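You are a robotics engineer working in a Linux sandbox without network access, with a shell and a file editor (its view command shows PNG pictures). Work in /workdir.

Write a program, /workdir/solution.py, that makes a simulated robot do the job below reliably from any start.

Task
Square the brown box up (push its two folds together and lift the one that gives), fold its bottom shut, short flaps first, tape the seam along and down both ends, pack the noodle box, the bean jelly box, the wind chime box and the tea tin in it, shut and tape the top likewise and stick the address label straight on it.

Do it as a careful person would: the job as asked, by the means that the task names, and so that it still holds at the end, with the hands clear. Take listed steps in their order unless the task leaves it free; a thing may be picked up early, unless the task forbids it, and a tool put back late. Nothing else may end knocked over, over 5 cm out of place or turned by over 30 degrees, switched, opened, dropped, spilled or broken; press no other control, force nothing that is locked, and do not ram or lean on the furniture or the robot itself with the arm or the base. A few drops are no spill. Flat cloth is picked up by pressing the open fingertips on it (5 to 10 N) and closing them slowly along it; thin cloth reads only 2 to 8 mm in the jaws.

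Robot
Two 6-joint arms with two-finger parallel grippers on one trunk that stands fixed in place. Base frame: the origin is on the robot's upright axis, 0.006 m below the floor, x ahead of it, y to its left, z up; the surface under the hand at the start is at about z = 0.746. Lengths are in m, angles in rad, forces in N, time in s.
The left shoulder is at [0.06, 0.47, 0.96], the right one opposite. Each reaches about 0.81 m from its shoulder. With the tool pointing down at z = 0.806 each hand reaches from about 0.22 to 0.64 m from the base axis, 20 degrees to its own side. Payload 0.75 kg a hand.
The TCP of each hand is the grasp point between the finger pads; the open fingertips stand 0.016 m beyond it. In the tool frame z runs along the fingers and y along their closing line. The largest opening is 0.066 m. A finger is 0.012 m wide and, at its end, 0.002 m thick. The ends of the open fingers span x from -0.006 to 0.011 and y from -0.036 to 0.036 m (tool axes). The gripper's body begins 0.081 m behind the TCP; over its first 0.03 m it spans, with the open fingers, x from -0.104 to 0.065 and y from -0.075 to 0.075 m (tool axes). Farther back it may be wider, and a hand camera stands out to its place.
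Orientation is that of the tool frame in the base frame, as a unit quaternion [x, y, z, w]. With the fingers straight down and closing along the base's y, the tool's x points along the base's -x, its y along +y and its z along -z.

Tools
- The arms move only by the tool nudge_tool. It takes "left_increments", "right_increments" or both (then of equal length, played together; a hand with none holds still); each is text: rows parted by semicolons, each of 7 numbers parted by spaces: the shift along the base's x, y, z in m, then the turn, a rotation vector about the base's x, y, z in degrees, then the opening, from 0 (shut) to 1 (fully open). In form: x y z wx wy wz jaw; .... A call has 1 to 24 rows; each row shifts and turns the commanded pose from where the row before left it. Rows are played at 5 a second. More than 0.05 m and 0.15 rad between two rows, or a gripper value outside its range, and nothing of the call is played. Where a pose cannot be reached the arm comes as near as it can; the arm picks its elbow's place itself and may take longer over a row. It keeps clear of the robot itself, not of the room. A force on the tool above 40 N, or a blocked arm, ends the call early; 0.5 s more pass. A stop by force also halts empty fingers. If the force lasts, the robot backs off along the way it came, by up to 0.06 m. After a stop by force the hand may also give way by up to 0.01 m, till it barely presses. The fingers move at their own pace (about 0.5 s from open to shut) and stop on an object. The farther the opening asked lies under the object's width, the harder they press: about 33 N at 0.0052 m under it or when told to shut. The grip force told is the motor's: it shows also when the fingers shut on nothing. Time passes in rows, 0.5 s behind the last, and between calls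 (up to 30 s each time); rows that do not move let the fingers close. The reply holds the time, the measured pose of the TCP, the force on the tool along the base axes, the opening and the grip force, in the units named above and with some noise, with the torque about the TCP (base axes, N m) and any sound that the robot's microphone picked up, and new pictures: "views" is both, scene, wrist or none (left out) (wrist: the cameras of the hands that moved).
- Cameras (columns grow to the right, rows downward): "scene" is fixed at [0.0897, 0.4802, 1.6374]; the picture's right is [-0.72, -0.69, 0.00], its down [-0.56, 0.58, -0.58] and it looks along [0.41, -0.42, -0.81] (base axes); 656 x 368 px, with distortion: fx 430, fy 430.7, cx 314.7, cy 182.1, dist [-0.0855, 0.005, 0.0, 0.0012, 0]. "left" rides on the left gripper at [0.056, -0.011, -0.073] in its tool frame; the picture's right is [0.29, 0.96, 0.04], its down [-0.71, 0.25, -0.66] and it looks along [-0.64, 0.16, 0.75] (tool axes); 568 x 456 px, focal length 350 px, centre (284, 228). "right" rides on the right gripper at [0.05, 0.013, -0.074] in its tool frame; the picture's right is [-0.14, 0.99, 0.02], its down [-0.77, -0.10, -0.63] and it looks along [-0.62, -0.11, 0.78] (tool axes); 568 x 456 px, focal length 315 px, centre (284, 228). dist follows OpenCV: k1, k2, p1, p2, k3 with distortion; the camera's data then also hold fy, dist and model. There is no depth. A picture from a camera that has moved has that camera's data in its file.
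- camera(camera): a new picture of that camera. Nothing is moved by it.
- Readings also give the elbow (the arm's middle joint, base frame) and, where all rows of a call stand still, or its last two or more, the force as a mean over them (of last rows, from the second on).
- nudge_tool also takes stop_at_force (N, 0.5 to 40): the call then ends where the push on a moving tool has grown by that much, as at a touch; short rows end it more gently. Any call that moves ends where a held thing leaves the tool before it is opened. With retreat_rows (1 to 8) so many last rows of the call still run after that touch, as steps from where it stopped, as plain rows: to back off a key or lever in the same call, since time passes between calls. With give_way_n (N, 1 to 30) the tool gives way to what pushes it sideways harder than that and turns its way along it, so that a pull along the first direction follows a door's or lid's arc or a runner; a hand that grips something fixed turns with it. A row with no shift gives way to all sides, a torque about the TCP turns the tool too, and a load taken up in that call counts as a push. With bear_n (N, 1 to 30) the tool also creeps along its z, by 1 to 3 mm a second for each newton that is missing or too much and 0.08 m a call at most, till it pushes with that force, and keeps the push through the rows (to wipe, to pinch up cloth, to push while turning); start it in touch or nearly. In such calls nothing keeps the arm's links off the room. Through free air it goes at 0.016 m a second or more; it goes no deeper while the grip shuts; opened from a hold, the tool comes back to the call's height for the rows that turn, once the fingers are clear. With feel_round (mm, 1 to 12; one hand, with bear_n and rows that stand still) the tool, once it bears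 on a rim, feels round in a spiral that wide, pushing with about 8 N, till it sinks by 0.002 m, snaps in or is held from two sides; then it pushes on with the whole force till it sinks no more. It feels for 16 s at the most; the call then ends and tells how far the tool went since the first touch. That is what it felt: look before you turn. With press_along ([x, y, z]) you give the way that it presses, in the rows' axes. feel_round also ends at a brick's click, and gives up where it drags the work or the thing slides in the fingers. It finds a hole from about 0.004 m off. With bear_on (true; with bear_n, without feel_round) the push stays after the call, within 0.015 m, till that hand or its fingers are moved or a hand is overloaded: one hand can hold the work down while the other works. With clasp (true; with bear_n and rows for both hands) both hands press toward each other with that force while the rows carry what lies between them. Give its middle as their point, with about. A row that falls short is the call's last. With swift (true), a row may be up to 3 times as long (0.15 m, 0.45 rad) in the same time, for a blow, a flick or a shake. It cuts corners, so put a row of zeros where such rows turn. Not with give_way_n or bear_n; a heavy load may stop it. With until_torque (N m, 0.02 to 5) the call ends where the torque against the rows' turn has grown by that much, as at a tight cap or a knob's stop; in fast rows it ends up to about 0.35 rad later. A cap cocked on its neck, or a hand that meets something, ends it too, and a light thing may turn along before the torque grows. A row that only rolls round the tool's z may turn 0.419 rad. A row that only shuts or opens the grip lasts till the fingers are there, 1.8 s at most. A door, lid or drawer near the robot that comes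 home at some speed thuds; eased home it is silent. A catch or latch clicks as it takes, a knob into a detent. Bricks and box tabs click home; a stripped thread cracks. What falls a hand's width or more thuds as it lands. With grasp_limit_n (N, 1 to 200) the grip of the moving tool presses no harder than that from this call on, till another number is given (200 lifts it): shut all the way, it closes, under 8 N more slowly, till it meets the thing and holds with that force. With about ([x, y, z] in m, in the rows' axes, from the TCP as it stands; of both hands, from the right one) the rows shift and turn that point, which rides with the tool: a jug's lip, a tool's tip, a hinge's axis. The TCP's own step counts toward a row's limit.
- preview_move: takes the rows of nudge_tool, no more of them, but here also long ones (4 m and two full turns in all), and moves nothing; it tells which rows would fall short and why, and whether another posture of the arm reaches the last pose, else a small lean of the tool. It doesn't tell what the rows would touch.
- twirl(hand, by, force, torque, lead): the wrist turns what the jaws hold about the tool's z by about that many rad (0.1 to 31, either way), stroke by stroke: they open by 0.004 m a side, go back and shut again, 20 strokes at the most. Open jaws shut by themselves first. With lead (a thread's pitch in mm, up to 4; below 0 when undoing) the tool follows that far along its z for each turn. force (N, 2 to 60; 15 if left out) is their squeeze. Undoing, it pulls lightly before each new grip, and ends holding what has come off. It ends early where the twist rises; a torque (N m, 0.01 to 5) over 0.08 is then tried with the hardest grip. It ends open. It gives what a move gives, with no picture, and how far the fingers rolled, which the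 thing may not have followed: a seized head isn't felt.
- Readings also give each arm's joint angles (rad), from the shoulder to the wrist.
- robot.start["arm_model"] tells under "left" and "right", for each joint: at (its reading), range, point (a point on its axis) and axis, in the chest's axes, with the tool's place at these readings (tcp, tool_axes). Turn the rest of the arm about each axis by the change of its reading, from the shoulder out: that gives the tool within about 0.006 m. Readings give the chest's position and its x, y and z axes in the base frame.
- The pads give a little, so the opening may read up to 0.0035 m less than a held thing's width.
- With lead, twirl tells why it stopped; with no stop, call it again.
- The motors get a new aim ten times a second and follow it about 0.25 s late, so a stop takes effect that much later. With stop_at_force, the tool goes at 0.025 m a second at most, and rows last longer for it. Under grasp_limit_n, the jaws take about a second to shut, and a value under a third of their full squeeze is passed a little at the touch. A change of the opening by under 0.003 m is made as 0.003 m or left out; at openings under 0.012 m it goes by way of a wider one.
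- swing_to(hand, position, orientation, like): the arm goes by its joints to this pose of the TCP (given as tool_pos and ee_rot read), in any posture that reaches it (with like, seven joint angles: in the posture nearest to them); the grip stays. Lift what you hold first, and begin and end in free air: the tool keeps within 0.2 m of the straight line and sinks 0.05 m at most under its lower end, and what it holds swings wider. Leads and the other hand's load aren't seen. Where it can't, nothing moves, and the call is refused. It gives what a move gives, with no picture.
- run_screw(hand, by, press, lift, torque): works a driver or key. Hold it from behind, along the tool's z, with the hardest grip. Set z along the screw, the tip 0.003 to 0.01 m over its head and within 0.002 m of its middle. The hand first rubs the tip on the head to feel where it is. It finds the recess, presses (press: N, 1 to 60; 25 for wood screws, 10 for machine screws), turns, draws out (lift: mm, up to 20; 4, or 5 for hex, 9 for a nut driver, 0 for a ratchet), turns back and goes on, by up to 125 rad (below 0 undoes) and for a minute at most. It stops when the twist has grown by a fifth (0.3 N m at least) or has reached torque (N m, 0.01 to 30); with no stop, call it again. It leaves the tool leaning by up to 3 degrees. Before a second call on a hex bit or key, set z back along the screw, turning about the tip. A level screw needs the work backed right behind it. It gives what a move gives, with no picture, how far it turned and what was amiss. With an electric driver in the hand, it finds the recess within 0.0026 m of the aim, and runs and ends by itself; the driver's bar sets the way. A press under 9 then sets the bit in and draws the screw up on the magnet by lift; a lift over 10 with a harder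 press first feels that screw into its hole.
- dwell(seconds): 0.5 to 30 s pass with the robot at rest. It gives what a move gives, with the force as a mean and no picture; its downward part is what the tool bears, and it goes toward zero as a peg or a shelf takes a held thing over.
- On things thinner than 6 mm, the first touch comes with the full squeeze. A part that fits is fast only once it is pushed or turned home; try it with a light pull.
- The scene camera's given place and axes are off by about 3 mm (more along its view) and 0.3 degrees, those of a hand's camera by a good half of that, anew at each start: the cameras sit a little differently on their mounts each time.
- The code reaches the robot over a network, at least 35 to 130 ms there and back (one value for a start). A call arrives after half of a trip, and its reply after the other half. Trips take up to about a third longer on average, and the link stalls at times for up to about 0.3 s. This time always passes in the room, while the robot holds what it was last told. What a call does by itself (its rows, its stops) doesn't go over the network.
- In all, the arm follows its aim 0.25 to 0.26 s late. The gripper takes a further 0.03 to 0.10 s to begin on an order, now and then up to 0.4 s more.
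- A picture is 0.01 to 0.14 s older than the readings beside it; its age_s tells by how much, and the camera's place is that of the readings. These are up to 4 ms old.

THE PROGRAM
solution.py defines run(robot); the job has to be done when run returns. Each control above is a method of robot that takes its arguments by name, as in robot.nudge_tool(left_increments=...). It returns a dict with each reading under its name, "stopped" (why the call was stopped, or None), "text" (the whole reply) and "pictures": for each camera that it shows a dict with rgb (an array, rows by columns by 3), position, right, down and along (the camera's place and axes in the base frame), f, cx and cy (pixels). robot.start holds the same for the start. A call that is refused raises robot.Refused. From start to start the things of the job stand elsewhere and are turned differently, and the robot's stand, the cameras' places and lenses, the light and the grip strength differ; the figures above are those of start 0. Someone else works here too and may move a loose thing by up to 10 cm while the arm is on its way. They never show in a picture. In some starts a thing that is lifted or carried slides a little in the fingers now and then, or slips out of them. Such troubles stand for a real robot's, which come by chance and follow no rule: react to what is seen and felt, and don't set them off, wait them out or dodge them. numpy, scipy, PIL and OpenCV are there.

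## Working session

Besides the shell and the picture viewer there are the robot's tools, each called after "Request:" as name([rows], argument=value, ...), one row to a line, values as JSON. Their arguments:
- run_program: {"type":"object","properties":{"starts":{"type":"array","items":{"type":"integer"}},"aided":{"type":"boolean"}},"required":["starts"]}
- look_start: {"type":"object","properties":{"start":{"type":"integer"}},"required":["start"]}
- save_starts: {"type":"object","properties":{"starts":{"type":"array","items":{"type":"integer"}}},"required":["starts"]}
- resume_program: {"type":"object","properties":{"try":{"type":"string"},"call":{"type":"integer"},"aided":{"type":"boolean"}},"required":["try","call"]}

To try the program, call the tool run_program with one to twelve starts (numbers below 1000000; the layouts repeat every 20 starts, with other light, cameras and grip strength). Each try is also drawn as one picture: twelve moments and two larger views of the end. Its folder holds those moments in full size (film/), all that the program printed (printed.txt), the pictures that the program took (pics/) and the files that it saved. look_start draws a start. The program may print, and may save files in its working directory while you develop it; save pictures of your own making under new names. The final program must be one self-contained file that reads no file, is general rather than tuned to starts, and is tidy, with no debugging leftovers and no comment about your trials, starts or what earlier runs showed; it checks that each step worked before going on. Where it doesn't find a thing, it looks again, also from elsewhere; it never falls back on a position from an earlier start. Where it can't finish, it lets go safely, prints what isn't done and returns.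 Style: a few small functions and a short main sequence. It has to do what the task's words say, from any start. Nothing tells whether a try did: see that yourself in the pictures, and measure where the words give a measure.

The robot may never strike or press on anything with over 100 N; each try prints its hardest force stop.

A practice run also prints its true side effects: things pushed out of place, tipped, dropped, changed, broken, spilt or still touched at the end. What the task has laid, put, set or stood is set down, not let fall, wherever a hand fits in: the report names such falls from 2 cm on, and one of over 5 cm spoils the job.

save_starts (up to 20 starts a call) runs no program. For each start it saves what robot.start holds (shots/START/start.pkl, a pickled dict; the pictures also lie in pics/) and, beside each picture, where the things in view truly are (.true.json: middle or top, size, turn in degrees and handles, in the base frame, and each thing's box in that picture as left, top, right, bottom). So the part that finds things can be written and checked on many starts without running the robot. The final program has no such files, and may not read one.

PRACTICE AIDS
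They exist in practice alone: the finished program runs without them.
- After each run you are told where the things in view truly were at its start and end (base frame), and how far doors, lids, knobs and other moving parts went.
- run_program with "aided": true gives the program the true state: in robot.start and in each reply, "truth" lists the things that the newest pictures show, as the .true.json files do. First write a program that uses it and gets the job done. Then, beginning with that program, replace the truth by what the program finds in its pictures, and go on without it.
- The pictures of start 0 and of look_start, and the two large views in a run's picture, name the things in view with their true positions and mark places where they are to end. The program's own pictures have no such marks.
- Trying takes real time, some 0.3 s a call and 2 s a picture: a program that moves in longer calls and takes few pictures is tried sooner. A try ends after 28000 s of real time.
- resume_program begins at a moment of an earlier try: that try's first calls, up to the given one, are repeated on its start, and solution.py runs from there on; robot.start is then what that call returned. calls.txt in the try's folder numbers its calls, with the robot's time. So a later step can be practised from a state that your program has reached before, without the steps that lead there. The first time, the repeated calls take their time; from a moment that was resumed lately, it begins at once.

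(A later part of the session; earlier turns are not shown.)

```bash
cd /workdir && wc -l src/*.py && cat src/a_geom.py src/b_arm.py
```

```text
  171 src/a_geom.py
  373 src/b_arm.py
  268 src/c_view.py
  137 src/d_things.py
  231 src/e_bench.py
  195 src/f_hands.py
  403 src/g_box.py
  181 src/h_tape.py
   81 src/i_label.py
   71 src/j_main.py
 2111 total
"""Makes up a shipping box with two arms, packs it, tapes it shut and labels it.

Poses are 4 x 4 matrices in the robot's base frame. Lengths are in m, joint angles in rad and
all other angles in degrees.
"""
import itertools
import re
from collections import namedtuple
from contextlib import suppress
from functools import cached_property, lru_cache, partial

import cv2
import numpy as np
from scipy.optimize import differential_evolution, least_squares
from scipy.sparse.csgraph import dijkstra
from scipy.spatial.transform import Rotation


class Trouble(Exception):
    """A step did not work."""


class OutOfReach(Trouble):
    """An arm fell short of a pose."""


class Blocked(Trouble):
    """An arm was stopped on its way."""


class Missed(Trouble):
    """A thing was not where the hand went for it, or did not stay in the fingers."""


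# ---------------------------------------------------------------- geometry

X, Y, Z = np.eye(3)
BASE = np.eye(4)
CUBE = np.array(list(itertools.product((-0.5, 0.5), repeat=3)))
DRUM = np.array([(np.cos(a) / 2, np.sin(a) / 2, z) for z in (-0.5, 0.5) for a in np.arange(24) * np.pi / 12])


def vec(*values):
    return np.array(values, float)


def norm(v):
    return float(np.linalg.norm(v))


def unit(v):
    return np.asarray(v, float) / norm(v)


def sin(degrees):
    return np.sin(np.radians(degrees))


def cos(degrees):
    return np.cos(np.radians(degrees))


def wrap(degrees, period=360):
    return (degrees + period / 2) % period - period / 2


def rot(rotation_vector):
    return cv2.Rodrigues(np.asarray(rotation_vector, float))[0]


def rotvec(T):
    return Rotation.from_matrix(T[:3, :3]).as_rotvec()


def pose(p, R=BASE[:3, :3]):
    T = np.eye(4)
    T[:3, :3], T[:3, 3] = R, p
    return T


def shift(*p):
    return pose(np.ravel(p))


def turn(axis, degrees):
    return pose(0, rot(axis * np.radians(degrees)))


def level(x, y, z, yaw):
    """The pose of a thing that lies level."""
    return shift(x, y, z) @ turn(Z, yaw)


def yaw_of(T):
    return float(np.degrees(np.arctan2(T[1, 0], T[0, 0])))


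def inv(T):
    return pose(-T[:3, :3].T @ T[:3, 3], T[:3, :3].T)


def apply(T, points):
    return np.asarray(points, float) @ T[:3, :3].T + T[:3, 3]


def pointing(p, z, y):
    """The pose at p with its z axis along z and its y axis as near to y as can be."""
    z = unit(z)
    x = unit(np.cross(y, z))
    return pose(p, np.column_stack([x, np.cross(z, x), z]))


def blend(A, B, t):
    return pose(A[:3, 3] * (1 - t) + B[:3, 3] * t, rot(rotvec(B @ inv(A)) * t) @ A[:3, :3])


def apart(A, B):
    """Distance and angle (rad) between two poses."""
    return vec(norm(A[:3, 3] - B[:3, 3]), np.arccos(np.clip((np.sum(A[:3, :3] * B[:3, :3]) - 1) / 2, -1, 1)))


def densely(way):
    """The poses of a way, and more between them."""
    return [blend(A, B, t) for A, B in zip(way, way[1:])
            for t in np.linspace(0, 1, int(apart(A, B)[0] / 0.035) + 1, endpoint=False)] + [way[-1]]


class Block(namedtuple("Block", "T size shape", defaults=[CUBE])):
    """A cuboid or a cylinder, centred on its pose."""

    @property
    def corners(self):
        return apply(self.T, self.shape * self.size)

    @property
    def skin(self):
        return skin(self.corners) if len(self.shape) == len(CUBE) else self.corners

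    def moved(self, T):
        return self._replace(T=T @ self.T)

    def gaps(self, points):
        """How far outside each of the points lies."""
        local = np.abs((points - self.T[:3, 3]) @ self.T[:3, :3]).T
        if len(self.shape) > len(CUBE):
            local[0], local[1] = np.hypot(local[0], local[1]), 0
        x, y, z = local - self.size[:, None] / 2
        return (np.sqrt(np.maximum(x, 0) ** 2 + np.maximum(y, 0) ** 2 + np.maximum(z, 0) ** 2)
                + np.minimum(np.maximum(np.maximum(x, y), z), 0))


def span(T, low, high, shape=CUBE):
    """The block between two opposite corners that are given in the frame T."""
    return Block(T @ shift(np.add(low, high) / 2), np.abs(np.subtract(high, low)), shape)


def skin(corners, spacing=0.012):
    """Points all over the faces of a body with eight corners."""
    counts = [int(norm(corners[k] - corners[0]) / spacing) + 2 for k in (4, 2, 1)]
    grid = np.array(list(itertools.product(*(np.linspace(-1, 1, n) for n in counts))))
    grid = grid[np.abs(grid).max(1) > 0.999]
    return np.prod(0.5 + grid[:, None] * CUBE, axis=2) @ corners


def clearance(points, blocks, enough=0.03):
    """The least gap between the points and the blocks; a gap over `enough` counts as that."""
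    middle = points.mean(0, keepdims=True)
    reach = np.sqrt(np.square(points - middle).sum(1).max()) + enough
    return min([enough] + [block.gaps(points).min() for block in blocks if block.gaps(middle) < reach])


# ---------------------------------------------------------------- arms

UPPER_ARM, FOREARM, HAND, CRANK = 0.3059, 0.300, 0.200, 0.1965
JOINT_LOW = vec(-1.0, -1.78, 0.06, -3.0, -1.8, -3.0)
JOINT_HIGH = vec(2.0, 1.19, 3.05, 3.0, 2.15, 3.0)
FRICTION = vec(0.0026, 0.009, 0.007, 0.002, 0.004, 0.003)  # how far a joint trails its command
LOAD_FRICTION = vec(0, 0.44, 0, 0, 0, 0)  # and how much more, as a share of its sag
STIFFNESS = vec(110, 230, 700, 85, 140, 16)  # N m / rad
LEVER = vec(0.5, 0.5, 0.4, 0.2, 0.22, 0.12)  # about how far a joint moves the hand, m / rad
PARKED = vec(-0.1, -0.4, 1.8, 0, 1.6, 0)
OPEN = 0.066
TIP = shift(0.003, 0, 0.016)  # midway between the fingertips, in the tool frame

Plan = namedtuple("Plan", "cost q way opening choice")


def tip_at(T, p, z, y):
    """The tool pose with the fingertips at p, the fingers along z and closing along y, all in the frame T."""
    return T @ pointing(p, z, y) @ inv(TIP)


def finger_parts(opening):
    """The corners of the two fingers in the tool frame."""
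    sections = [((-0.002, 0.008), (0.0, 0.002), 0.016), ((-0.03, 0.03), (0.005, 0.031), -0.054),
                ((-0.03, 0.03), (0.0, 0.031), -0.072)]
    return [np.array([(xs[i], side * (opening / 2 + ys[j]), z) for i in (0, 1) for j in (0, 1) for xs, ys, z in ends])
            for side in (-1, 1) for ends in zip(sections, sections[1:])]


PALM = [span(BASE, low, high).corners for low, high in (
    ((-0.02, -0.075, -0.096), (0.02, 0.075, -0.072)), ((-0.035, -0.04, -0.2), (0.035, 0.04, -0.096)),
    ((0.02, -0.03, -0.11), (0.068, 0.03, -0.067)), ((-0.117, -0.027, -0.145), (-0.035, 0.027, -0.092)))]


@lru_cache(maxsize=None)
def hand_skin(opening):
    return np.vstack([skin(part, 0.011) for part in finger_parts(opening)] + [skin(part, 0.016) for part in PALM])


class Arm:
    """Kinematics and state of one arm. Joint angles are the true ones unless named otherwise."""

    def __init__(self, name, start):
        self.name = name
        self.sign = -1.0 if name == "left" else 1.0
        self.shoulder = np.add(start["chest position"], start["arm_model"][name]["point"][1])
        tool = pose(start[name + "_tool_pos"], Rotation.from_quat(start[name + "_ee_rot"]).as_matrix())
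        self.camera = inv(tool) @ camera_pose(start["pictures"][name])
        self.mount_error = BASE
        self.offset = np.zeros(6)  # true joint angles less their readings
        self.opening, self.busy = OPEN, False  # it is busy while it holds the box down
        self.carry()
        self.read(start)
        self.lose_track()

    def read(self, reply):
        self.reading = np.delete(reply[self.name + "_joint angles"], 2)
        self.width, self.squeeze = reply[self.name + "_gripper_width"], reply[self.name + "_grasp_force"]

    def lose_track(self):
        """Guess the commanded pose from the readings, till the next swing sets it anew."""
        self.lost = True
        self.trim = np.zeros(6)  # lasting difference between reading and command
        self.lead = np.zeros(6)  # how far the command runs ahead to overcome friction
        self.wanted = self.reading
        self.command = self.step_to(self.q)

    def carry(self, thing=None):
        """Note what the hand holds, given in the tool frame."""
        self.held, self.cargo, self.weight = (thing, thing.blocks(), thing.kind.weight) if thing else (None, [], 0.0)
        self.cargo_skin = [block.skin for block in self.cargo]

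    @property
    def q(self):
        return self.reading + self.offset

    @property
    def goal(self):
        return self.wanted + self.offset

    @property
    def at(self):
        """Where the tool is."""
        return self.fk(self.q)

    @property
    def aim(self):
        """Where the tool was last sent."""
        return self.fk(self.goal)

    def links(self, q):
        """Elbow, wrist and tool pose."""
        base = rot(Z * self.sign * q[0])
        elbow = self.shoulder + base @ vec(np.sin(q[1] + CRANK), 0, np.cos(q[1] + CRANK)) * UPPER_ARM
        fore = base @ rot(Y * (q[1] + q[2]))
        wrist = elbow + fore[:, 2] * FOREARM
        R = fore @ rot(Z * self.sign * q[3]) @ rot(Y * q[4]) @ rot(Z * self.sign * q[5])
        return elbow, wrist, pose(wrist + R[:, 2] * HAND, R)

    def fk(self, q):
        return self.links(q)[2]

    def postures(self, T):
        """All joint angles that put the tool at T."""
        w = T[:3, 3] - T[:3, 2] * HAND - self.shoulder
        d = norm(w)
        if not 0.19 < d < UPPER_ARM + FOREARM - 0.006:
            return []
        yaw, lean = np.arctan2(w[1], w[0]), np.arctan2(np.hypot(w[0], w[1]), w[2])
        upper = lean - np.arccos((UPPER_ARM ** 2 + d * d - FOREARM ** 2) / (2 * UPPER_ARM * d)) - CRANK
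        fore = lean + np.arccos((FOREARM ** 2 + d * d - UPPER_ARM ** 2) / (2 * FOREARM * d))
        M = (rot(Z * yaw) @ rot(Y * fore)).T @ T[:3, :3]
        both = [vec(self.sign * yaw, upper, fore - upper, self.sign * np.arctan2(k * M[1, 2], k * M[0, 2]),
                    k * np.arccos(np.clip(M[2, 2], -1, 1)), self.sign * np.arctan2(k * M[2, 1], -k * M[2, 0]))
                for k in (1, -1)]
        return [q for q in both if np.all((JOINT_LOW < q - self.offset) & (q - self.offset < JOINT_HIGH))]

    def ik(self, T, near):
        found = self.postures(T)
        if not found:
            raise Trouble(f"the {self.name} hand cannot reach {T[:3, 3].round(3)}")
        return min(found, key=lambda q: np.abs(q - near).sum())

    def strain(self, q):
        """How awkward a posture is: stretched, near a straight wrist, near a stop or with the elbow out. 1 is the most to use."""
        stretch = norm(self.links(q)[1] - self.shoulder) + 0.009 * self.weight
        to_stop = np.minimum(q - self.offset - JOINT_LOW, JOINT_HIGH - q + self.offset).min()
        elbow_out = -np.sin(q[1]) * np.sin(q[0]) * (self.sign < 0)
        return max((stretch - 0.5) / 0.075, (0.45 - abs(q[4] - self.offset[4])) / 0.25, (0.3 - to_stop) / 0.27, elbow_out / 0.2,
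                   -q[1] / 0.7, 0)

    def give(self, q, force, point):
        """How far the joints give under a force at a point of the tool frame."""
        elbow, wrist, T = self.links(q)
        across = rot(Z * self.sign * q[0]) @ Y
        axes = [Z * self.sign, across, across, unit(wrist - elbow) * self.sign,
                T[:3, :3] @ rot(-Z * self.sign * q[5]) @ Y, T[:3, 2] * self.sign]
        levers = apply(T, point) - [self.shoulder, self.shoulder, elbow, wrist, wrist, wrist]
        return np.sum(np.cross(levers, force) * axes, axis=1) / STIFFNESS

    def pressing(self, T, force, point=TIP[:3, 3]):
        """The pose to aim at so that the tool, held up at T, presses with that force, or as hard as the force limit allows."""
        outward = abs(force @ unit(T[:3, 3] - self.shoulder))  # this way the joints' friction counts toward the limit
        force = force / max((norm(force) + 0.7 * outward) / 33, 1)
        return next((self.fk(q + self.give(q, force, point)) for q in self.postures(T)), T)

    def sag(self, q):
        """How far the joints give under the weight of the arm and its cargo."""
        elbow, wrist, T = self.links(q)
        out = rot(Z * self.sign * q[0]) @ X
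        hand, fore = T[:3, 3] - wrist, unit(wrist - elbow)
        pitch_axis = T[:3, :3] @ rot(-Z * self.sign * q[5]) @ Y
        a, b, c = (elbow - self.shoulder) @ out, (wrist - elbow) @ out, hand @ out
        own = vec(0, 0.065 * a + 0.012 * b + 0.016 * c + 0.0065, 0.008 * (b + c) + 0.0036,
                  -0.04 * self.sign * np.cross(fore, hand)[2], -0.017 * np.cross(pitch_axis, hand)[2], 0)
        return own + (self.give(q, -self.weight * Z, self.cargo[0].T[:3, 3]) if self.weight else 0)

    def step_to(self, q):
        """Make q the goal and return the command that brings the arm there."""
        sag = self.sag(q)
        friction = FRICTION + LOAD_FRICTION * sag
        self.lead = np.clip(self.lead + 4 * (q - self.goal), -friction, friction)
        self.wanted = q - self.offset
        return self.fk(self.wanted + self.lead - sag - self.trim)

    def hand_points(self, T, opening):
        """Points on the hand and its cargo."""
        return apply(T, np.vstack([hand_skin(round(opening, 3))] + self.cargo_skin))

    def limbs(self, q):
        """Upper arm and forearm as blocks."""
        elbow, wrist, _ = self.links(q)
        across = rot(Z * self.sign * q[0]) @ Y
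        return [Block(pointing((a + b) / 2, b - a, across), vec(thick, 0.09, 0.35))
                for a, b, thick in ((self.shoulder, elbow, 0.13), (elbow, wrist, 0.07))]

    def blocks(self, q):
        """The whole arm as an obstacle."""
        T = self.fk(q)
        hand = [span(T, part.min(0), part.max(0)) for part in finger_parts(self.opening) + PALM]
        return hand + self.limbs(q) + [block.moved(T) for block in self.cargo]

    def choose(self, way_of, blocks, touched=(), breaks=(), **ranges):
        """The best of the ways way_of(**choice), for all choices from the ranges; early values are preferred.

        A way is a list of tool poses, with free travel at its breaks; one of the ranges is the opening. Only the ends of the fingers may come
        near the touched blocks. A cost over 1 tells that the way is too tight or too far off.
        """
        best = Plan(np.inf, None, [self.aim], self.opening, None)
        for ranks in sorted(itertools.product(*(range(len(values)) for values in ranges.values())), key=sum):
            if 0.02 * sum(ranks) > best.cost:
                break
            choice = {name: values[k] for (name, values), k in zip(ranges.items(), ranks)}
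            way, points = way_of(**choice), hand_skin(round(choice["opening"], 3))
            parts = np.split(np.array(way), breaks)
            efforts = [self.effort(part) for part in parts]
            cost, q = max(effort for effort, _ in efforts) + 0.02 * sum(ranks), efforts[0][1]
            tight = 0.0
            for T in itertools.chain.from_iterable(map(densely, parts)):
                if cost + tight >= best.cost:
                    break
                room = min(clearance(self.hand_points(T, choice["opening"]), blocks),
                           clearance(apply(T, points[points[:, 2] < -0.03]), touched))
                tight = max(tight, max(1.2 - room / 0.012, 0) ** 2)
            if cost + tight < best.cost:
                best = Plan(cost + tight, q, way, choice["opening"], choice)
        return best

    def follow(self, way, q):
        """The postures along a way that is begun in the posture q."""
        return list(itertools.accumulate(way[1:], lambda near, T: self.ik(T, near), initial=q))

    def effort(self, way):
        """How hard it is on the arm to follow a way, and the posture to begin it in."""
        options = [(np.inf, None)]
        for q in self.postures(way[0]):
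            try:
                path = self.follow(way, q)
            except Trouble:
                continue
            flips = any(np.abs(b - a)[3:].max() > 1.2 + 1.5 * apart(A, B)[1]
                        for a, b, A, B in zip(path, path[1:], way, way[1:]))
            if not flips:
                options.append((0.7 * max(map(self.strain, path)) ** 3 + 0.08 * norm((q - self.goal) * LEVER), q))
        return min(options, key=lambda option: option[0])

    def exits(self, q):
        """Postures by which the hand may get from q out into free air."""
        T = self.fk(q)
        out = unit((T[:3, 3] - self.shoulder) * (1, 1, 0))
        steps = [up * (Z - out * up) + aside * np.cross(Z, out) - back * T[:3, 2]
                 for back, aside, up in itertools.product((0, 0.05), (0, 0.05, -0.05), (0, 0.06, 0.14, 0.24))]
        near = [self.ik(shift(step) @ T, q) for step in steps[1:] if self.postures(shift(step) @ T)]
        high = [vec(pan, *lift, *q[3:]) for pan in (q[0], 0.15, 0.5) for lift in ((-0.1, 1.6), (-0.1, 1.2))]
        return [k for k in near + high if self.strain(k) <= max(1, self.strain(q))]

    def route(self, q, blocks):
        """The shortest chain of joint moves from the present goal to q that keeps clear of the blocks."""
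        def room(k):
            forearm = self.limbs(k)[1].corners
            return min(clearance(self.hand_points(self.fk(k), max(self.opening, self.width)), blocks),
                       clearance(np.vstack(np.linspace(forearm[::2], forearm[1::2], 8)), blocks) + 0.01)

        def free(k):
            return room(k) > min(0.02, *(gap - 0.003 + 0.06 * norm((k - end) * LEVER) for end, gap in ends))

        @lru_cache(maxsize=None)
        def barred(a, b):
            between = np.linspace(nodes[a], nodes[b], int(lengths[a, b] / 0.014) + 2)
            return not all(map(free, np.random.default_rng(0).permutation(between)))

        ends = [(k, room(k)) for k in (self.goal, q)]
        nodes = np.array([self.goal, q, *filter(free, self.exits(self.goal) + self.exits(q))])
        lengths = np.linalg.norm((nodes - nodes[:, None]) * LEVER, axis=2) + 0.01
        while (onward := dijkstra(lengths, indices=1, return_predecessors=True)[1])[0] >= 0:
            chain = [0]
            while chain[-1] != 1 and not barred(chain[-1], onward[chain[-1]]):
                chain.append(onward[chain[-1]])
            if chain[-1] == 1:
                return nodes[chain]
            lengths[onward[chain[-1]], chain[-1]] = np.inf
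        raise Trouble(f"there is no clear way for the {self.name} arm")


def row_text(A, B, opening):
    return " ".join(f"{v:.6f}" for v in (*(B - A)[:3, 3], *np.degrees(rotvec(B @ inv(A))), min(opening / OPEN, 1)))


class Motion:
    """Moves both arms."""

    def __init__(self, robot):
        self.robot, self.heard = robot, []
        self.left, self.right = self.arms = Arm("left", robot.start), Arm("right", robot.start)

    def other(self, arm):
        return self.right if arm is self.left else self.left

    def call(self, control, arms=(), **arguments):
        """Use one of the robot's controls, which moves the given arms."""
        try:
            reply = getattr(self.robot, control)(**arguments)
        except self.robot.Refused as refusal:
            raise Trouble(f"the robot refused a move: {refusal}")
        for arm in self.arms:
            arm.read(reply)
        self.heard += re.findall(r"\w+", "".join(re.findall(r"heard:(.*)", reply["text"])))
        if reply["stopped"] or "out of reach" in reply["text"] and "grasp_limit_n" not in arguments:
            for arm in arms:
                arm.lose_track()
            kind = Missed if "left the tool" in reply["text"] else OutOfReach if "out of reach" in reply["text"] else Blocked
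            raise kind(f"a move was cut short: {reply['stopped'] or 'out of reach'}")
        return reply

    def wait(self, seconds):
        self.call("dwell", seconds=seconds)

    def swing(self, arm, q):
        """Go to q through free air; this also makes the commanded pose known."""
        arm.command, arm.lost = arm.step_to(q), False
        self.call("swing_to", [arm], hand=arm.name, position=arm.command[:3, 3].tolist(),
                  orientation=Rotation.from_matrix(arm.command[:3, :3]).as_quat().tolist(),
                  like=np.insert(q - arm.offset, 2, 0).tolist())

    def play(self, paths, **options):
        """Follow joint paths, one for each arm that moves; the shorter path waits at its end."""
        rows = {arm: [] for arm in paths}
        for arm, path in paths.items():
            if arm.lost:
                self.swing(arm, path[0])
        for k in range(max(map(len, paths.values()))):
            targets = {arm: arm.step_to(path[min(k, len(path) - 1)]) for arm, path in paths.items()}
            parts = max(int(max(apart(arm.command, T) / (0.048, 0.145))) + 1 for arm, T in targets.items())
            for arm, T in targets.items():
                way = [blend(arm.command, T, part / parts) for part in range(parts + 1)]
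                rows[arm] += [row_text(A, B, arm.opening) for A, B in zip(way, way[1:])]
                arm.command = T
        count = len(next(iter(rows.values())))
        for chunk in np.array_split(np.arange(count), (count + 23) // 24):
            texts = {arm.name + "_increments": ";".join(rows[arm][k] for k in chunk) for arm in paths}
            self.call("nudge_tool", paths, **texts, **options)

    def move(self, ways, speed=0.1):
        """Go along straight lines through the given poses, the arms keeping in step."""
        paths = {arm: [arm.goal] for arm in ways}
        for targets in zip(*ways.values()):
            legs = {arm: (arm.fk(paths[arm][-1]), T) for arm, T in zip(ways, targets)}
            parts = max(int(max(apart(*leg) / (speed / 5, min(speed * 1.4, 0.13)))) + 1 for leg in legs.values())
            for (arm, leg), k in itertools.product(legs.items(), range(parts)):
                paths[arm].append(arm.ik(blend(*leg, (k + 1) / parts), paths[arm][-1]))
                if np.abs(paths[arm][-1] - paths[arm][-2]).max() > 0.7:
                    raise Trouble(f"the {arm.name} wrist would flip")
        self.play({arm: path[1:] for arm, path in paths.items()})

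    def go(self, arm, *way, speed=0.1):
        self.move({arm: way}, speed)

    def travel(self, arm, q, blocks):
        """Go to the posture q by a clear route."""
        blocks = blocks + self.other(arm).blocks(self.other(arm).q)
        arm.trim = arm.trim / 2
        for last_try in (False, False, True):
            chain = arm.route(q, blocks)
            pace = np.maximum(LEVER / (0.025 if arm.cargo else 0.045), 1 / 0.16)
            path = [k for a, b in zip(chain, chain[1:]) for k in np.linspace(a, b, int(norm((b - a) * pace)) + 2)[1:]]
            try:
                return self.play({arm: path})
            except Blocked:
                reached = np.argmin([norm((k - arm.q) * LEVER) for k in path])
                self.swing(arm, path[max(reached - 2, 0)])
                raise
            except OutOfReach:
                if last_try:
                    raise

    def settle(self, *arms):
        """In free air, take out what is left between goal and reading."""
        for _ in range(3):
            off = [arm for arm in arms if max(apart(arm.at, arm.aim) / (0.0025, 0.02)) > 1]
            if not off:
                return
            for arm in off:
                error = arm.q - arm.goal
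                arm.trim = np.clip(arm.trim + 0.6 * error, -0.04, 0.04)
                arm.lead = arm.lead - 4 * error
            self.play({arm: [arm.goal] for arm in off})

    def grip(self, arms, opening, force=200):
        for arm in arms:
            arm.opening = opening
        self.play({arm: [arm.goal] * 2 for arm in arms}, grasp_limit_n=force)
```

```bash
cd /workdir && cat src/g_box.py
```

```text
# ---------------------------------------------------------------- squaring, turning and folding the box

ASTRIDE = 0.046  # the opening of a hand that holds both long flaps down
KEPT = 0.55  # the share of a bend that a crease keeps


def left_fold(bench):
    """The frame on the table under the left fold of the lying box, with x toward the right fold."""
    x, y, _ = apply(bench.box.wall(3), (0, -HALF[0], 0))
    return level(x, y, bench.table[2, 3], yaw_of(bench.box.T))


def to_right_fold(corner):
    return 2 * vec(HALF[0] + HALF[1] * cos(corner), 0, HALF[1] * sin(corner))


def find_tube(bench, ground, corner):
    """Find the box that should lie with its left fold on that frame, and tell its corner angle."""
    x, y, _ = apply(ground, to_right_fold(corner) / 2)
    bench.box = lying_carton(x, y, ground[2, 3], yaw_of(ground), corner)
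    return bench.find_box(corner=15).corner


def push_folds(bench, aim_up):
    """Push the folds together and lift the right one, which lies a little off the table.

    The box gives only to a push right on the creases, so the hands first feel for the table. aim_up shifts the right hand's push.
    """
    def on_fold(arm, rise, force, out=0, up=0, *, opening, along, first_lean, back):
        leans, ups = ((first_lean, first_lean, 35, 35, 30, 15), (aim_up, *[0.012] * 5)) if arm is bench.right else \
            ((first_lean, first_lean, 25, 25, 35, 45), (*[-0.005] * 4, 0.01, 0.01))
        lean, higher = (np.interp(rise, (0, 8, 15, 17, 35, 80), values) for values in (leans, ups))
        across = to_right_fold(flat + rise)
        point = across * (arm is bench.right) + (arm.sign * (out - 0.001), along, felt[arm] + higher + up)
        tool = tip_at(slid(rise) @ shift(point) @ turn(X, 0 if opening else back), (0, 0, 0),
                      (-arm.sign * sin(lean), 0, -cos(lean)), -arm.sign * Y)
        return arm.pressing(tool @ shift(0.005, 0, 0), -force * arm.sign * slid(rise)[:3, :3] @ unit(across))

    def slid(rise):
        """The box is slid to its work spot as it opens."""
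        return blend(ground, level(bench.work_spot[0], 0.04, ground[2, 3], ACROSS), ramp(rise, 24, 80 - flat))

    def length():
        return apart(bench.left.at @ TIP, bench.right.at @ TIP)[0]

    def gives(force):
        advance([(17, force)], 0.03)
        print("gives", force, first_length - length(), [apart(arm.at, arm.aim)[0].round(3) for arm in bench.arms])
        return length() < first_length - 0.011

    ground, flat, felt = left_fold(bench), max(bench.box.corner, 2), dict.fromkeys(bench.arms, 0)
    approach = [(0, 0, 0.011, ABOVE), (0, 0, 0.011, 0.036)]
    squeeze = [(0, 0, 0.011), (0, 6), (8, 7), (15, 8)]
    lift = [(rise, max(11 - rise / 8, 3)) for rise in np.linspace(24, 80 - flat, 9)]
    leave = [(80 - flat, 0, out, up) for out, up in ((0.02, 0.005), (0.04, 0.04), (0.04, ABOVE))]
    advance = prepare(bench, dict.fromkeys(bench.arms, on_fold), approach + squeeze + lift + leave, opening=[0.04, 0],
                      along=(0, -0.015, 0.015), first_lean=(15, 8, 0), back=(0, 15, 30, 45))
    advance(approach)
    advance([Each((0, 0, 0.011, -0.003), (0, 0, 0.011, -0.016))], 0.025)
    felt.update({arm: arm.hand_points(arm.at, arm.opening)[:, 2].min() - ground[2, 3] for arm in bench.arms})
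    advance(squeeze[:2], 0.03)
    first_length = length()
    advance(squeeze[2:], 0.03)
    if not any(map(gives, range(12, 25, 4))) or length() < first_length - 0.033:
        advance([(8, 0, 0.011), *approach[::-1]], 0.04)
        return find_tube(bench, ground, flat)
    advance(lift, 0.05)
    bench.wait(8)
    advance(leave, 0.04)
    return find_tube(bench, slid(80), 40)


def overbend(bench):
    """Take the right fold between the fingertips and bring it well past square, since the card springs back."""
    def as_stop(arm, corner, out, force, away, opening, back):
        lean = min(corner, 114)
        slope, wall = np.clip(90 - lean, 26, 52), ground @ shift(0, 0, CARD) @ turn(Y, -lean)
        point = pose(apply(wall, (0.052, 0, CARD + 0.001)), ground[:3, :3]) @ turn(X, back)
        tool = tip_at(point, (0, 0, 0), (cos(slope), 0, -sin(slope)), -Z) @ shift(0, 0, -out - 0.7 * away)
        return arm.pressing(raised(tool, away), -wall[:3, 2] * 4 * force * ramp(corner, first, 85))

    def on_fold(arm, corner, out, force, away, opening, back):
        slope = np.interp(corner, (40, 90, 170), (52, 45, 85))
        upper_tip = to_right_fold(corner) + (-np.interp(corner, (45, 85), (0.04, inset)), 0, 2 * CARD)
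        tool = tip_at(ground, upper_tip, (-cos(slope), 0, -sin(slope)), Z) @ shift(0, -width(corner, away) / 2, -out)
        push = -vec(np.interp(corner, (30, 80, 110, 125), (1, 6, 6, 2)), 0, np.interp(corner, (50, 85, 112, 128), (0, 6, 14, 9)))
        return arm.pressing(tool, ground[:3, :3] @ push * force)

    def width(corner, away):
        """Once the left hand is away, only the upper finger bears on the box."""
        return 0.06 if away > 0.1 else 2 * (inset * sin(max(corner, 90) / 2) + CARD * cos(max(corner, 90) / 2))

    ground, first, inset = left_fold(bench), bench.box.corner, 0.026
    approach = [(first, 0.06, 0, 0.1), (first, 0.02, 0, 0), (first, 0, 0, 0)]
    bend = [(corner, 0, 1, 0) for corner in np.linspace(first, 114, 8)[1:]]
    press = [(corner, 0, 1, 0.15) for corner in (114, 122, 128, 134)]
    unbend = [(corner, 0, 0.2, 0.15) for corner in np.linspace(134, 87, 5)] + [(90, 0.05, 0, 0.15)]
    advance = prepare(bench, {bench.left: as_stop, bench.right: on_fold}, approach + bend + press + unbend, opening=[0], back=(0, 12, 24))
    bench.grip([bench.right], width(first, 0) + 0.012)
    advance(approach, 0.05)
    for stage in bend:
        bench.right.opening = width(*stage[::3])
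        with suppress(Missed):  # the fold may leave the fingertips
            advance([stage], 0.06)
    bench.grip([bench.right], width(*press[0][::3]))
    advance(press, 0.06)
    bench.wait(14)
    advance(unbend, 0.06)
    return find_tube(bench, ground, 85)


def square_up(bench):
    if bench.box.corner < 20 and not any(push_folds(bench, aim_up) > 20 for aim_up in (0.001, -0.001, 0.003, -0.003, 0.002)):
        raise Trouble("the box does not open")
    if bench.box.corner < 83 and not any(overbend(bench) > 83 for _ in range(3)):
        raise Trouble("the box does not come square")


def on_work_spot(bench, yaw):
    return bench.box.at(level(*bench.work_spot, 0, yaw)).resting(bench.table[2, 3])


def under_way(bench, last, lift):
    """The box on its way to being like the given one."""
    box = bench.box
    return [Carton(blend(box.T, last.T, t), box.corner, box.upper + t * (last.upper - box.upper),
                   box.lower).resting(bench.table[2, 3] + lift) for t in np.linspace(0, 1, 8)]


def roll_box(bench, last):
    """Lift the box by its ends and roll its near side up. The fingertips hold only while they stand square to the card."""
    def on_end(arm, carton, gap, up, opening, slant):
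        point = arm.sign * (END + 0.001 + gap) * X + upward * (0, 0.035, 0.036 - 0.028 * sin(slant))
        back = upward * (0, sin(slant), cos(slant))
        tool = tip_at(carton.T, point, -arm.sign * X - 0.09 * back, np.cross(arm.sign * X, back))
        return raised(tool, up) if gap else arm.pressing(tool, -9 * arm.sign * carton.T[:3, 0])

    first = bench.box
    if first.T[2, :3] @ last.T[2, :3] > 0.9:
        return
    upward = np.round(first.T[2, :3] + last.T[2, :3])
    stages = [(first, 0.03, 0.07), (first, 0.018, 0), *[(first, 0, 0)] * 3, *((box, 0, 0) for box in under_way(bench, last, 0.024)),
              (last, 0, 0), (last, 0, 0), (last, 0.012, 0), (last, 0.025, 0.09)]
    advance = prepare(bench, dict.fromkeys(bench.arms, on_end), stages, opening=[0.056], slant=(0, 25, 50, 75))
    bench.box = last
    advance(stages)
    bench.find_box(corner=3, flaps=3)


def take_by_flaps(bench, flaps, last, lift=0.0):
    """Pinch a flap with each hand named, and bring the box and these flaps to where they are in the given box."""
    def on_edge(arm, box, out, opening, lean, along, spin):
        point = (CARD / 2, along, FLAP - 0.022 + out)
        return tip_at(box.hinge(flaps[arm]), point, (0, -arm.sign * sin(lean), -cos(lean)), spin * X)

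    first = bench.box
    rested = Carton(last.T, last.corner, first.upper + KEPT * (last.upper - first.upper), last.lower)
    carry = [(box, 0) for box in under_way(bench, last, lift) + [last]]
    advance = prepare(bench, dict.fromkeys(flaps, on_edge), [(first, 0.045)] + carry + [(rested, 0.045)], opening=[0.04],
                      lean=(40, 50, 30, 60), along=(0, 0.03, -0.03), spin=(1, -1))
    bench.box = rested
    advance([(first, 0)], 0.04)
    bench.grip(flaps, 0)
    advance(carry, 0.06)
    bench.wait(6)
    advance([(rested, 0)], 0.06)
    bench.grip(flaps, 0.03)
    advance([(rested, 0.045)], 0.05)
    bench.find_box(corner=2, flaps=6)


def swivel(bench):
    """Turn the shut box on the table, with the open fingers astride two opposite corners."""
    def on_corner(arm, box, gap, up, opening, lean, back):
        corner = box.T @ level(arm.sign * END, -arm.sign * SIDE, TOP - 0.026 + up, 45 + 90 * arm.sign)
        return tip_at(corner @ shift(0.027 - gap, 0, 0) @ turn(X, -arm.sign * back), (0, 0, 0), (sin(lean), 0, -cos(lean)), Y)

    first, last = bench.box, on_work_spot(bench, ACROSS + 5)
    stages = [(first, 0.02, 0.07), (first, 0.014, 0), *((box, 0, 0) for box in under_way(bench, last, 0)), (last, 0.014, 0), (last, 0.02, 0.07)]
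    prepare(bench, dict.fromkeys(bench.arms, on_corner), stages, opening=[OPEN], lean=(25, 35), back=(0, 12, 24))(stages)
    bench.box = last
    bench.find_box()


def stand_up(bench):
    roll_box(bench, on_work_spot(bench, ACROSS))


def turn_aslant(bench):
    take_by_flaps(bench, {bench.right: 3}, on_work_spot(bench, ASLANT))


def lay_on_side(bench):
    """Roll the box onto its side. From here on its open end counts as the upper one."""
    x, y = bench.work_spot
    roll_box(bench, bench.box.at(level(x + 0.04, y, 0, ACROSS) @ turn(X, -90)).resting(bench.table[2, 3]))
    bench.box = Carton(bench.box.T @ turn(X, 180), 180 - bench.box.corner, lower=bench.box.upper)


def set_upright(bench):
    """Roll the box onto its shut end by its short flaps, and bend these outward."""
    upright = on_work_spot(bench, ACROSS)
    upright.upper[SHORT] = -70
    take_by_flaps(bench, {bench.left: 2, bench.right: 0}, upright, 0.015)


def flap_point(angle, face, depth, off):
    """Where the fingertips are when they push a flap in to that angle, in the frame of the rim under it.

    They lie so deep behind the flap's edge: along the flap, or along their own face where that leans farther in.
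    """
    lean = max(angle, face)
    return (FLAP * vec(-sin(angle), 0, cos(angle)) - depth * vec(-sin(lean), 0, cos(lean))
            + (CARD + off) * vec(cos(lean), 0, sin(lean)))


def on_flap(arm, tool, wall, angle, force):
    """The aim for a hand that is to hold a flap at that angle against its spring."""
    return arm.pressing(tool, -force * wall[:3, :3] @ vec(cos(angle), 0, sin(angle)))


def by_the_edge(wall, arm, angle, off, opening):
    """The pose of a hand that presses a flap in, at first with the fingers' underside on its edge."""
    lean, depth = (np.interp(angle, (0, 30, 60, 85, 108, 135, 160), values)
                   for values in ((110, 102, 90, 72, 48, 26, 18), (-0.022, -0.02, -0.018, -0.012, 0.022, 0.033, 0.038)))
    tool = tip_at(wall, flap_point(angle, (166.5 - lean) * (depth < 0), depth, off + 0.004), (-sin(lean), 0, -cos(lean)), -Y)
    return on_flap(arm, tool, wall, max(angle, 56), 0 if off else 6)


def from_behind(wall, arm, angle, off, deeper=0.0, *, opening):
    """The pose of a hand that stands behind a flap, pushes it in with both fingers and meanwhile slides aside."""
    lean = np.interp(angle, (-40, 0, 53, 130, 160), (20, 38, 35, 25, 18))
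    point = flap_point(angle, 20 - lean, np.interp(angle, (90, 150), (0.024, 0.036)) + deeper, off + 0.002)
    tool = tip_at(wall, point + 0.055 * ramp(angle, 30, 66) * Y, (-sin(lean), 0, -cos(lean)), -Y)
    return on_flap(arm, tool, wall, angle, 0 if off else 4)


def from_beside(wall, arm, angle, off, deeper=0.0, *, opening, lean=33, more_lean=0, spin=1, roll=32, last_roll=0, narrower=0.0,
                along=(0.012, 0.012)):
    """The pose of a hand that leans along a flap, has it between the fingers and draws it in with the hinder one."""
    roll = np.interp(angle, (-40, 0, 55, 90), (last_roll, roll, roll, last_roll))
    lean += more_lean * ramp(angle, 70, 90)
    finger = wall @ shift(flap_point(angle, -roll, 0.023 + deeper, off + 0.002) + np.interp(angle, (40, 80), along) * Y) @ turn(Y, roll)
    tool = tip_at(finger, ((narrower - opening) / 2, 0, 0), (0, -sin(lean), -cos(lean)), spin * np.sign(lean) * X)
    return on_flap(arm, tool, wall, angle, 0 if off else 6)


def sweep(first, last, off=0.0):
    return [(angle, off) for angle in np.linspace(first, last, int(abs(last - first) / 12) + 2)]


def by_turns(last):
    """Stages for folding two upright flaps against each other.

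    Pushed at the same time, only the weaker one would fold, and the light box slide away. So at first each hand
    in turn waits near its crease, where its flap does not give.
    """
    folding = [(-8, 0.004, -0.005), (8, 0, -0.005), (26, 0, -0.005), (44, 0, -0.005), (16, 0.004, -0.005)]
    upright = [(0, 0.004, 0.018), *[(6, 0, 0.018)] * 3, (0, 0.004, 0.018)]
    leaning = [(16, 0.006, 0.036), *[(30, 0, 0.036)] * 3, (16, 0.006, 0.036)]
    return [*map(Each, upright + folding, folding + leaning), (16, 0.003)] + sweep(24, last)


def fold_short_flaps(bench):
    """Bend the short flaps of the empty box so far in that they stay level.

    They are pressed from above, which holds the box on the table. Pushed from the ends, it would shear.
    """
    for last in (148, 153, 158):
        hands = {arm: partial(by_the_edge, bench.box.rim(k)) for arm, k in zip(bench.arms, (2, 0))}
        first = max(bench.box.upper[SHORT].min() - 10, 0)
        advance = prepare(bench, hands, [(first, 0.03)] + sweep(first, last), opening=[OPEN])
        advance([(first, 0.004)] + sweep(first, last), 0.05)
        bench.wait(9)
        advance(sweep(last, 90, 0.001) + [(90, 0.06)])
        bench.box.upper[SHORT] = 90
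        if bench.find_box(corner=3, flaps=8).upper[SHORT].min() > 75:
            return
    raise Trouble("the short flaps do not stay down")


def on_long_flaps(bench):
    return {bench.left: partial(from_beside, bench.box.rim(1), more_lean=12),
            bench.right: partial(from_behind, bench.box.rim(3))}


def fold_long_flaps(bench):
    """Fold both long flaps together, and leave the left hand astride the seam."""
    hands = on_long_flaps(bench)
    advance = prepare(bench, hands, [(0, 0.012)] + by_turns(90), opening=[ASTRIDE])
    advance(by_turns(90))
    hold_seam(bench)


def hold_seam(bench):
    """Let the left hand, which has come to stand astride the seam, take over both long flaps."""
    hold_down(bench, on_long_flaps(bench)[bench.left](bench.left, 90, 1e-6, opening=ASTRIDE))
    bench.box.corner, bench.box.upper[:] = 91, 90
    bench.go(bench.right, raised(bench.right.aim @ shift(0, 0, -0.04), 0.02))
    bench.find_box(corner=2, flaps=3)


def hold_down(bench, T):
    """Bear on the shut flaps with the left hand, which should meet them at T."""
    arm = bench.left
    bench.go(arm, arm.pressing(T, -13 * Z), speed=0.04)
    arm.busy = True
    print("hold", (inv(bench.box.T) @ arm.at @ TIP - inv(bench.box.T) @ T @ TIP)[:3, 3])
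    if abs((arm.at @ TIP - T @ TIP)[2, 3]) > 0.009:
        raise Trouble("the flaps do not lie level")


def spread_flaps(bench):
    """Bend the long flaps outward, to make room for the hands."""
    hands = {arm: partial(from_beside, bench.box.rim(k) @ level(CARD, 0, 0, 180), along=(0, 0)) for arm, k in zip(bench.arms, LONG)}
    advance = prepare(bench, hands, [(0, 0.012)] + by_turns(90), opening=[ASTRIDE], lean=(-25, -15, -35), roll=(0, -10, 10))
    advance(by_turns(90))
    bench.wait(8)
    advance(sweep(90, 35, 0.001))
    bench.box.upper[LONG] = -90 * KEPT
    if bench.find_box(flaps=8).upper.max() > -20:
        raise Trouble("the flaps do not stay open")


def places_in_box(bench, thing):
    """The flat boxes go one on the other at the near side, and the small things beside them.

    A thing comes down on one edge, a little tilted, which gives the hand more room or more reach.
    """
    def move(hold, half_turn):
        return (bench.box.T @ level(x, y, floor + thing.size[1] / 2 * sin(abs(tilt)), yaw) @ turn(X, -tilt)
                @ turn(Z, half_turn) @ shift(thing.kind.hold(thing.size)))

    side, noodles, pile = bench.nearest_arm(thing.T).sign, bench.things[NOODLES], level(0.004, -0.025, 0, 0)
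    if bench.box.holds(noodles):
        pile = inv(bench.box.T) @ noodles.T
    beside, on_pile = (pile[1, 3] + noodles.size[1] / 2 + HALF[1]) / 2, (*pile[:2, 3], wrap(yaw_of(pile), 180))
    x, y, yaw, tilt = {NOODLES: (*on_pile, 12), JELLY: (*on_pile, 8), CHIME: (side * 0.033, beside, 90, 3 - 3 * side),
                       TIN: (side * 0.052, beside, 90, 3 - 3 * side)}[thing.kind]
    floor = -HINGE[0] + noodles.size[2] * (thing.kind is JELLY)
    return [partial(move, half_turn=half_turn) for half_turn in (0, 180)]


def lay_out_goods(bench):
    """While the box is still flat, move the goods that could hardly be got at once it stands open."""
    flat = bench.box
    for kind in GOODS:
        bench.box = opened_box(bench)
        _, plan = way_to_move(bench, bench.things[kind], places_in_box(bench, bench.things[kind]))
        bench.box = flat
        if plan.cost > 1.3 or on_spot(bench, bench.things[kind]) > 0:
            again(bench, set_aside, kind)


def pack(bench, kind):
    for last in (False, True):
        thing = bench.find(kind)
        arm, plan = way_to_move(bench, thing, places_in_box(bench, thing))
        if plan.cost < 1.6 or last:
            break
        set_aside(bench, kind)
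    transfer(bench, kind, arm, plan)
    view = bench.look(arm, bench.things[kind].T[:3, 3], 0, 62, 0.33)
    bench.things[kind], share = bench.refine(bench.things[kind], [view], 0.001)
    if not bench.find_box(flaps=3).holds(bench.things[kind]) or share < 0.25:
        found, share = bench.locate(kind, bench.scan())
        if share > 0.5 and not bench.box.holds(found):
            bench.things[kind] = found
            raise Missed(f"the {kind.name} is not in the box")


def span_short_flaps(bench):
    """Fold the short flaps of the full box, and leave the left hand spanning the gap between them."""
    box, left, right = bench.box, bench.left, bench.right
    hands = {left: partial(from_beside, box.rim(2), lean=-20, spin=-1, last_roll=18, along=(-0.012, -0.045)),
             right: partial(from_beside, box.rim(0), lean=-30, roll=10, last_roll=5, narrower=OPEN - 0.04, along=(0.012, -0.008))}
    first = box.upper[SHORT].mean()
    advance = prepare(bench, hands, [(first, 0.02)] + sweep(first - 8, 99), opening=[OPEN])
    bench.grip([right], 0.04)
    advance(sweep(first - 8, 99))
    bench.wait(5)
    spanning = shift(0.041 * box.T[:3, 0]) @ hands[left](left, 99, 1e-6, opening=OPEN)
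    bench.go(left, left.pressing(spanning, -3 * Z), left.pressing(raised(spanning, -0.012), -9 * Z), speed=0.04)
    left.busy, box.upper[SHORT] = True, 90
    bench.go(right, raised(right.aim @ shift(0, 0, -0.05), 0.03), speed=0.06)


def shut_top(bench):
    """Fold the short flaps, then one long flap after the other; one hand always holds the box down."""
    box, left, right = bench.box, bench.left, bench.right
    if box.upper[LONG].max() < 10:
        span_short_flaps(bench)
    for arm, k in ((right, 3), (left, 1)):
        stages = sweep(box.upper[k] - 8, 90)
        prepare(bench, {arm: on_long_flaps(bench)[arm]}, [(box.upper[k], 0.015)] + stages, opening=[ASTRIDE])(stages)
        box.upper[k] = 90
        if arm is right:
            bench.go(right, right.pressing(right.aim, -9 * Z), speed=0.04)
        if arm is right and left.busy:
            bench.go(left, raised(left.aim, 0.04), raised(left.aim, 0.05) @ shift(0, 0, -0.05), speed=0.06)
    hold_seam(bench)
```

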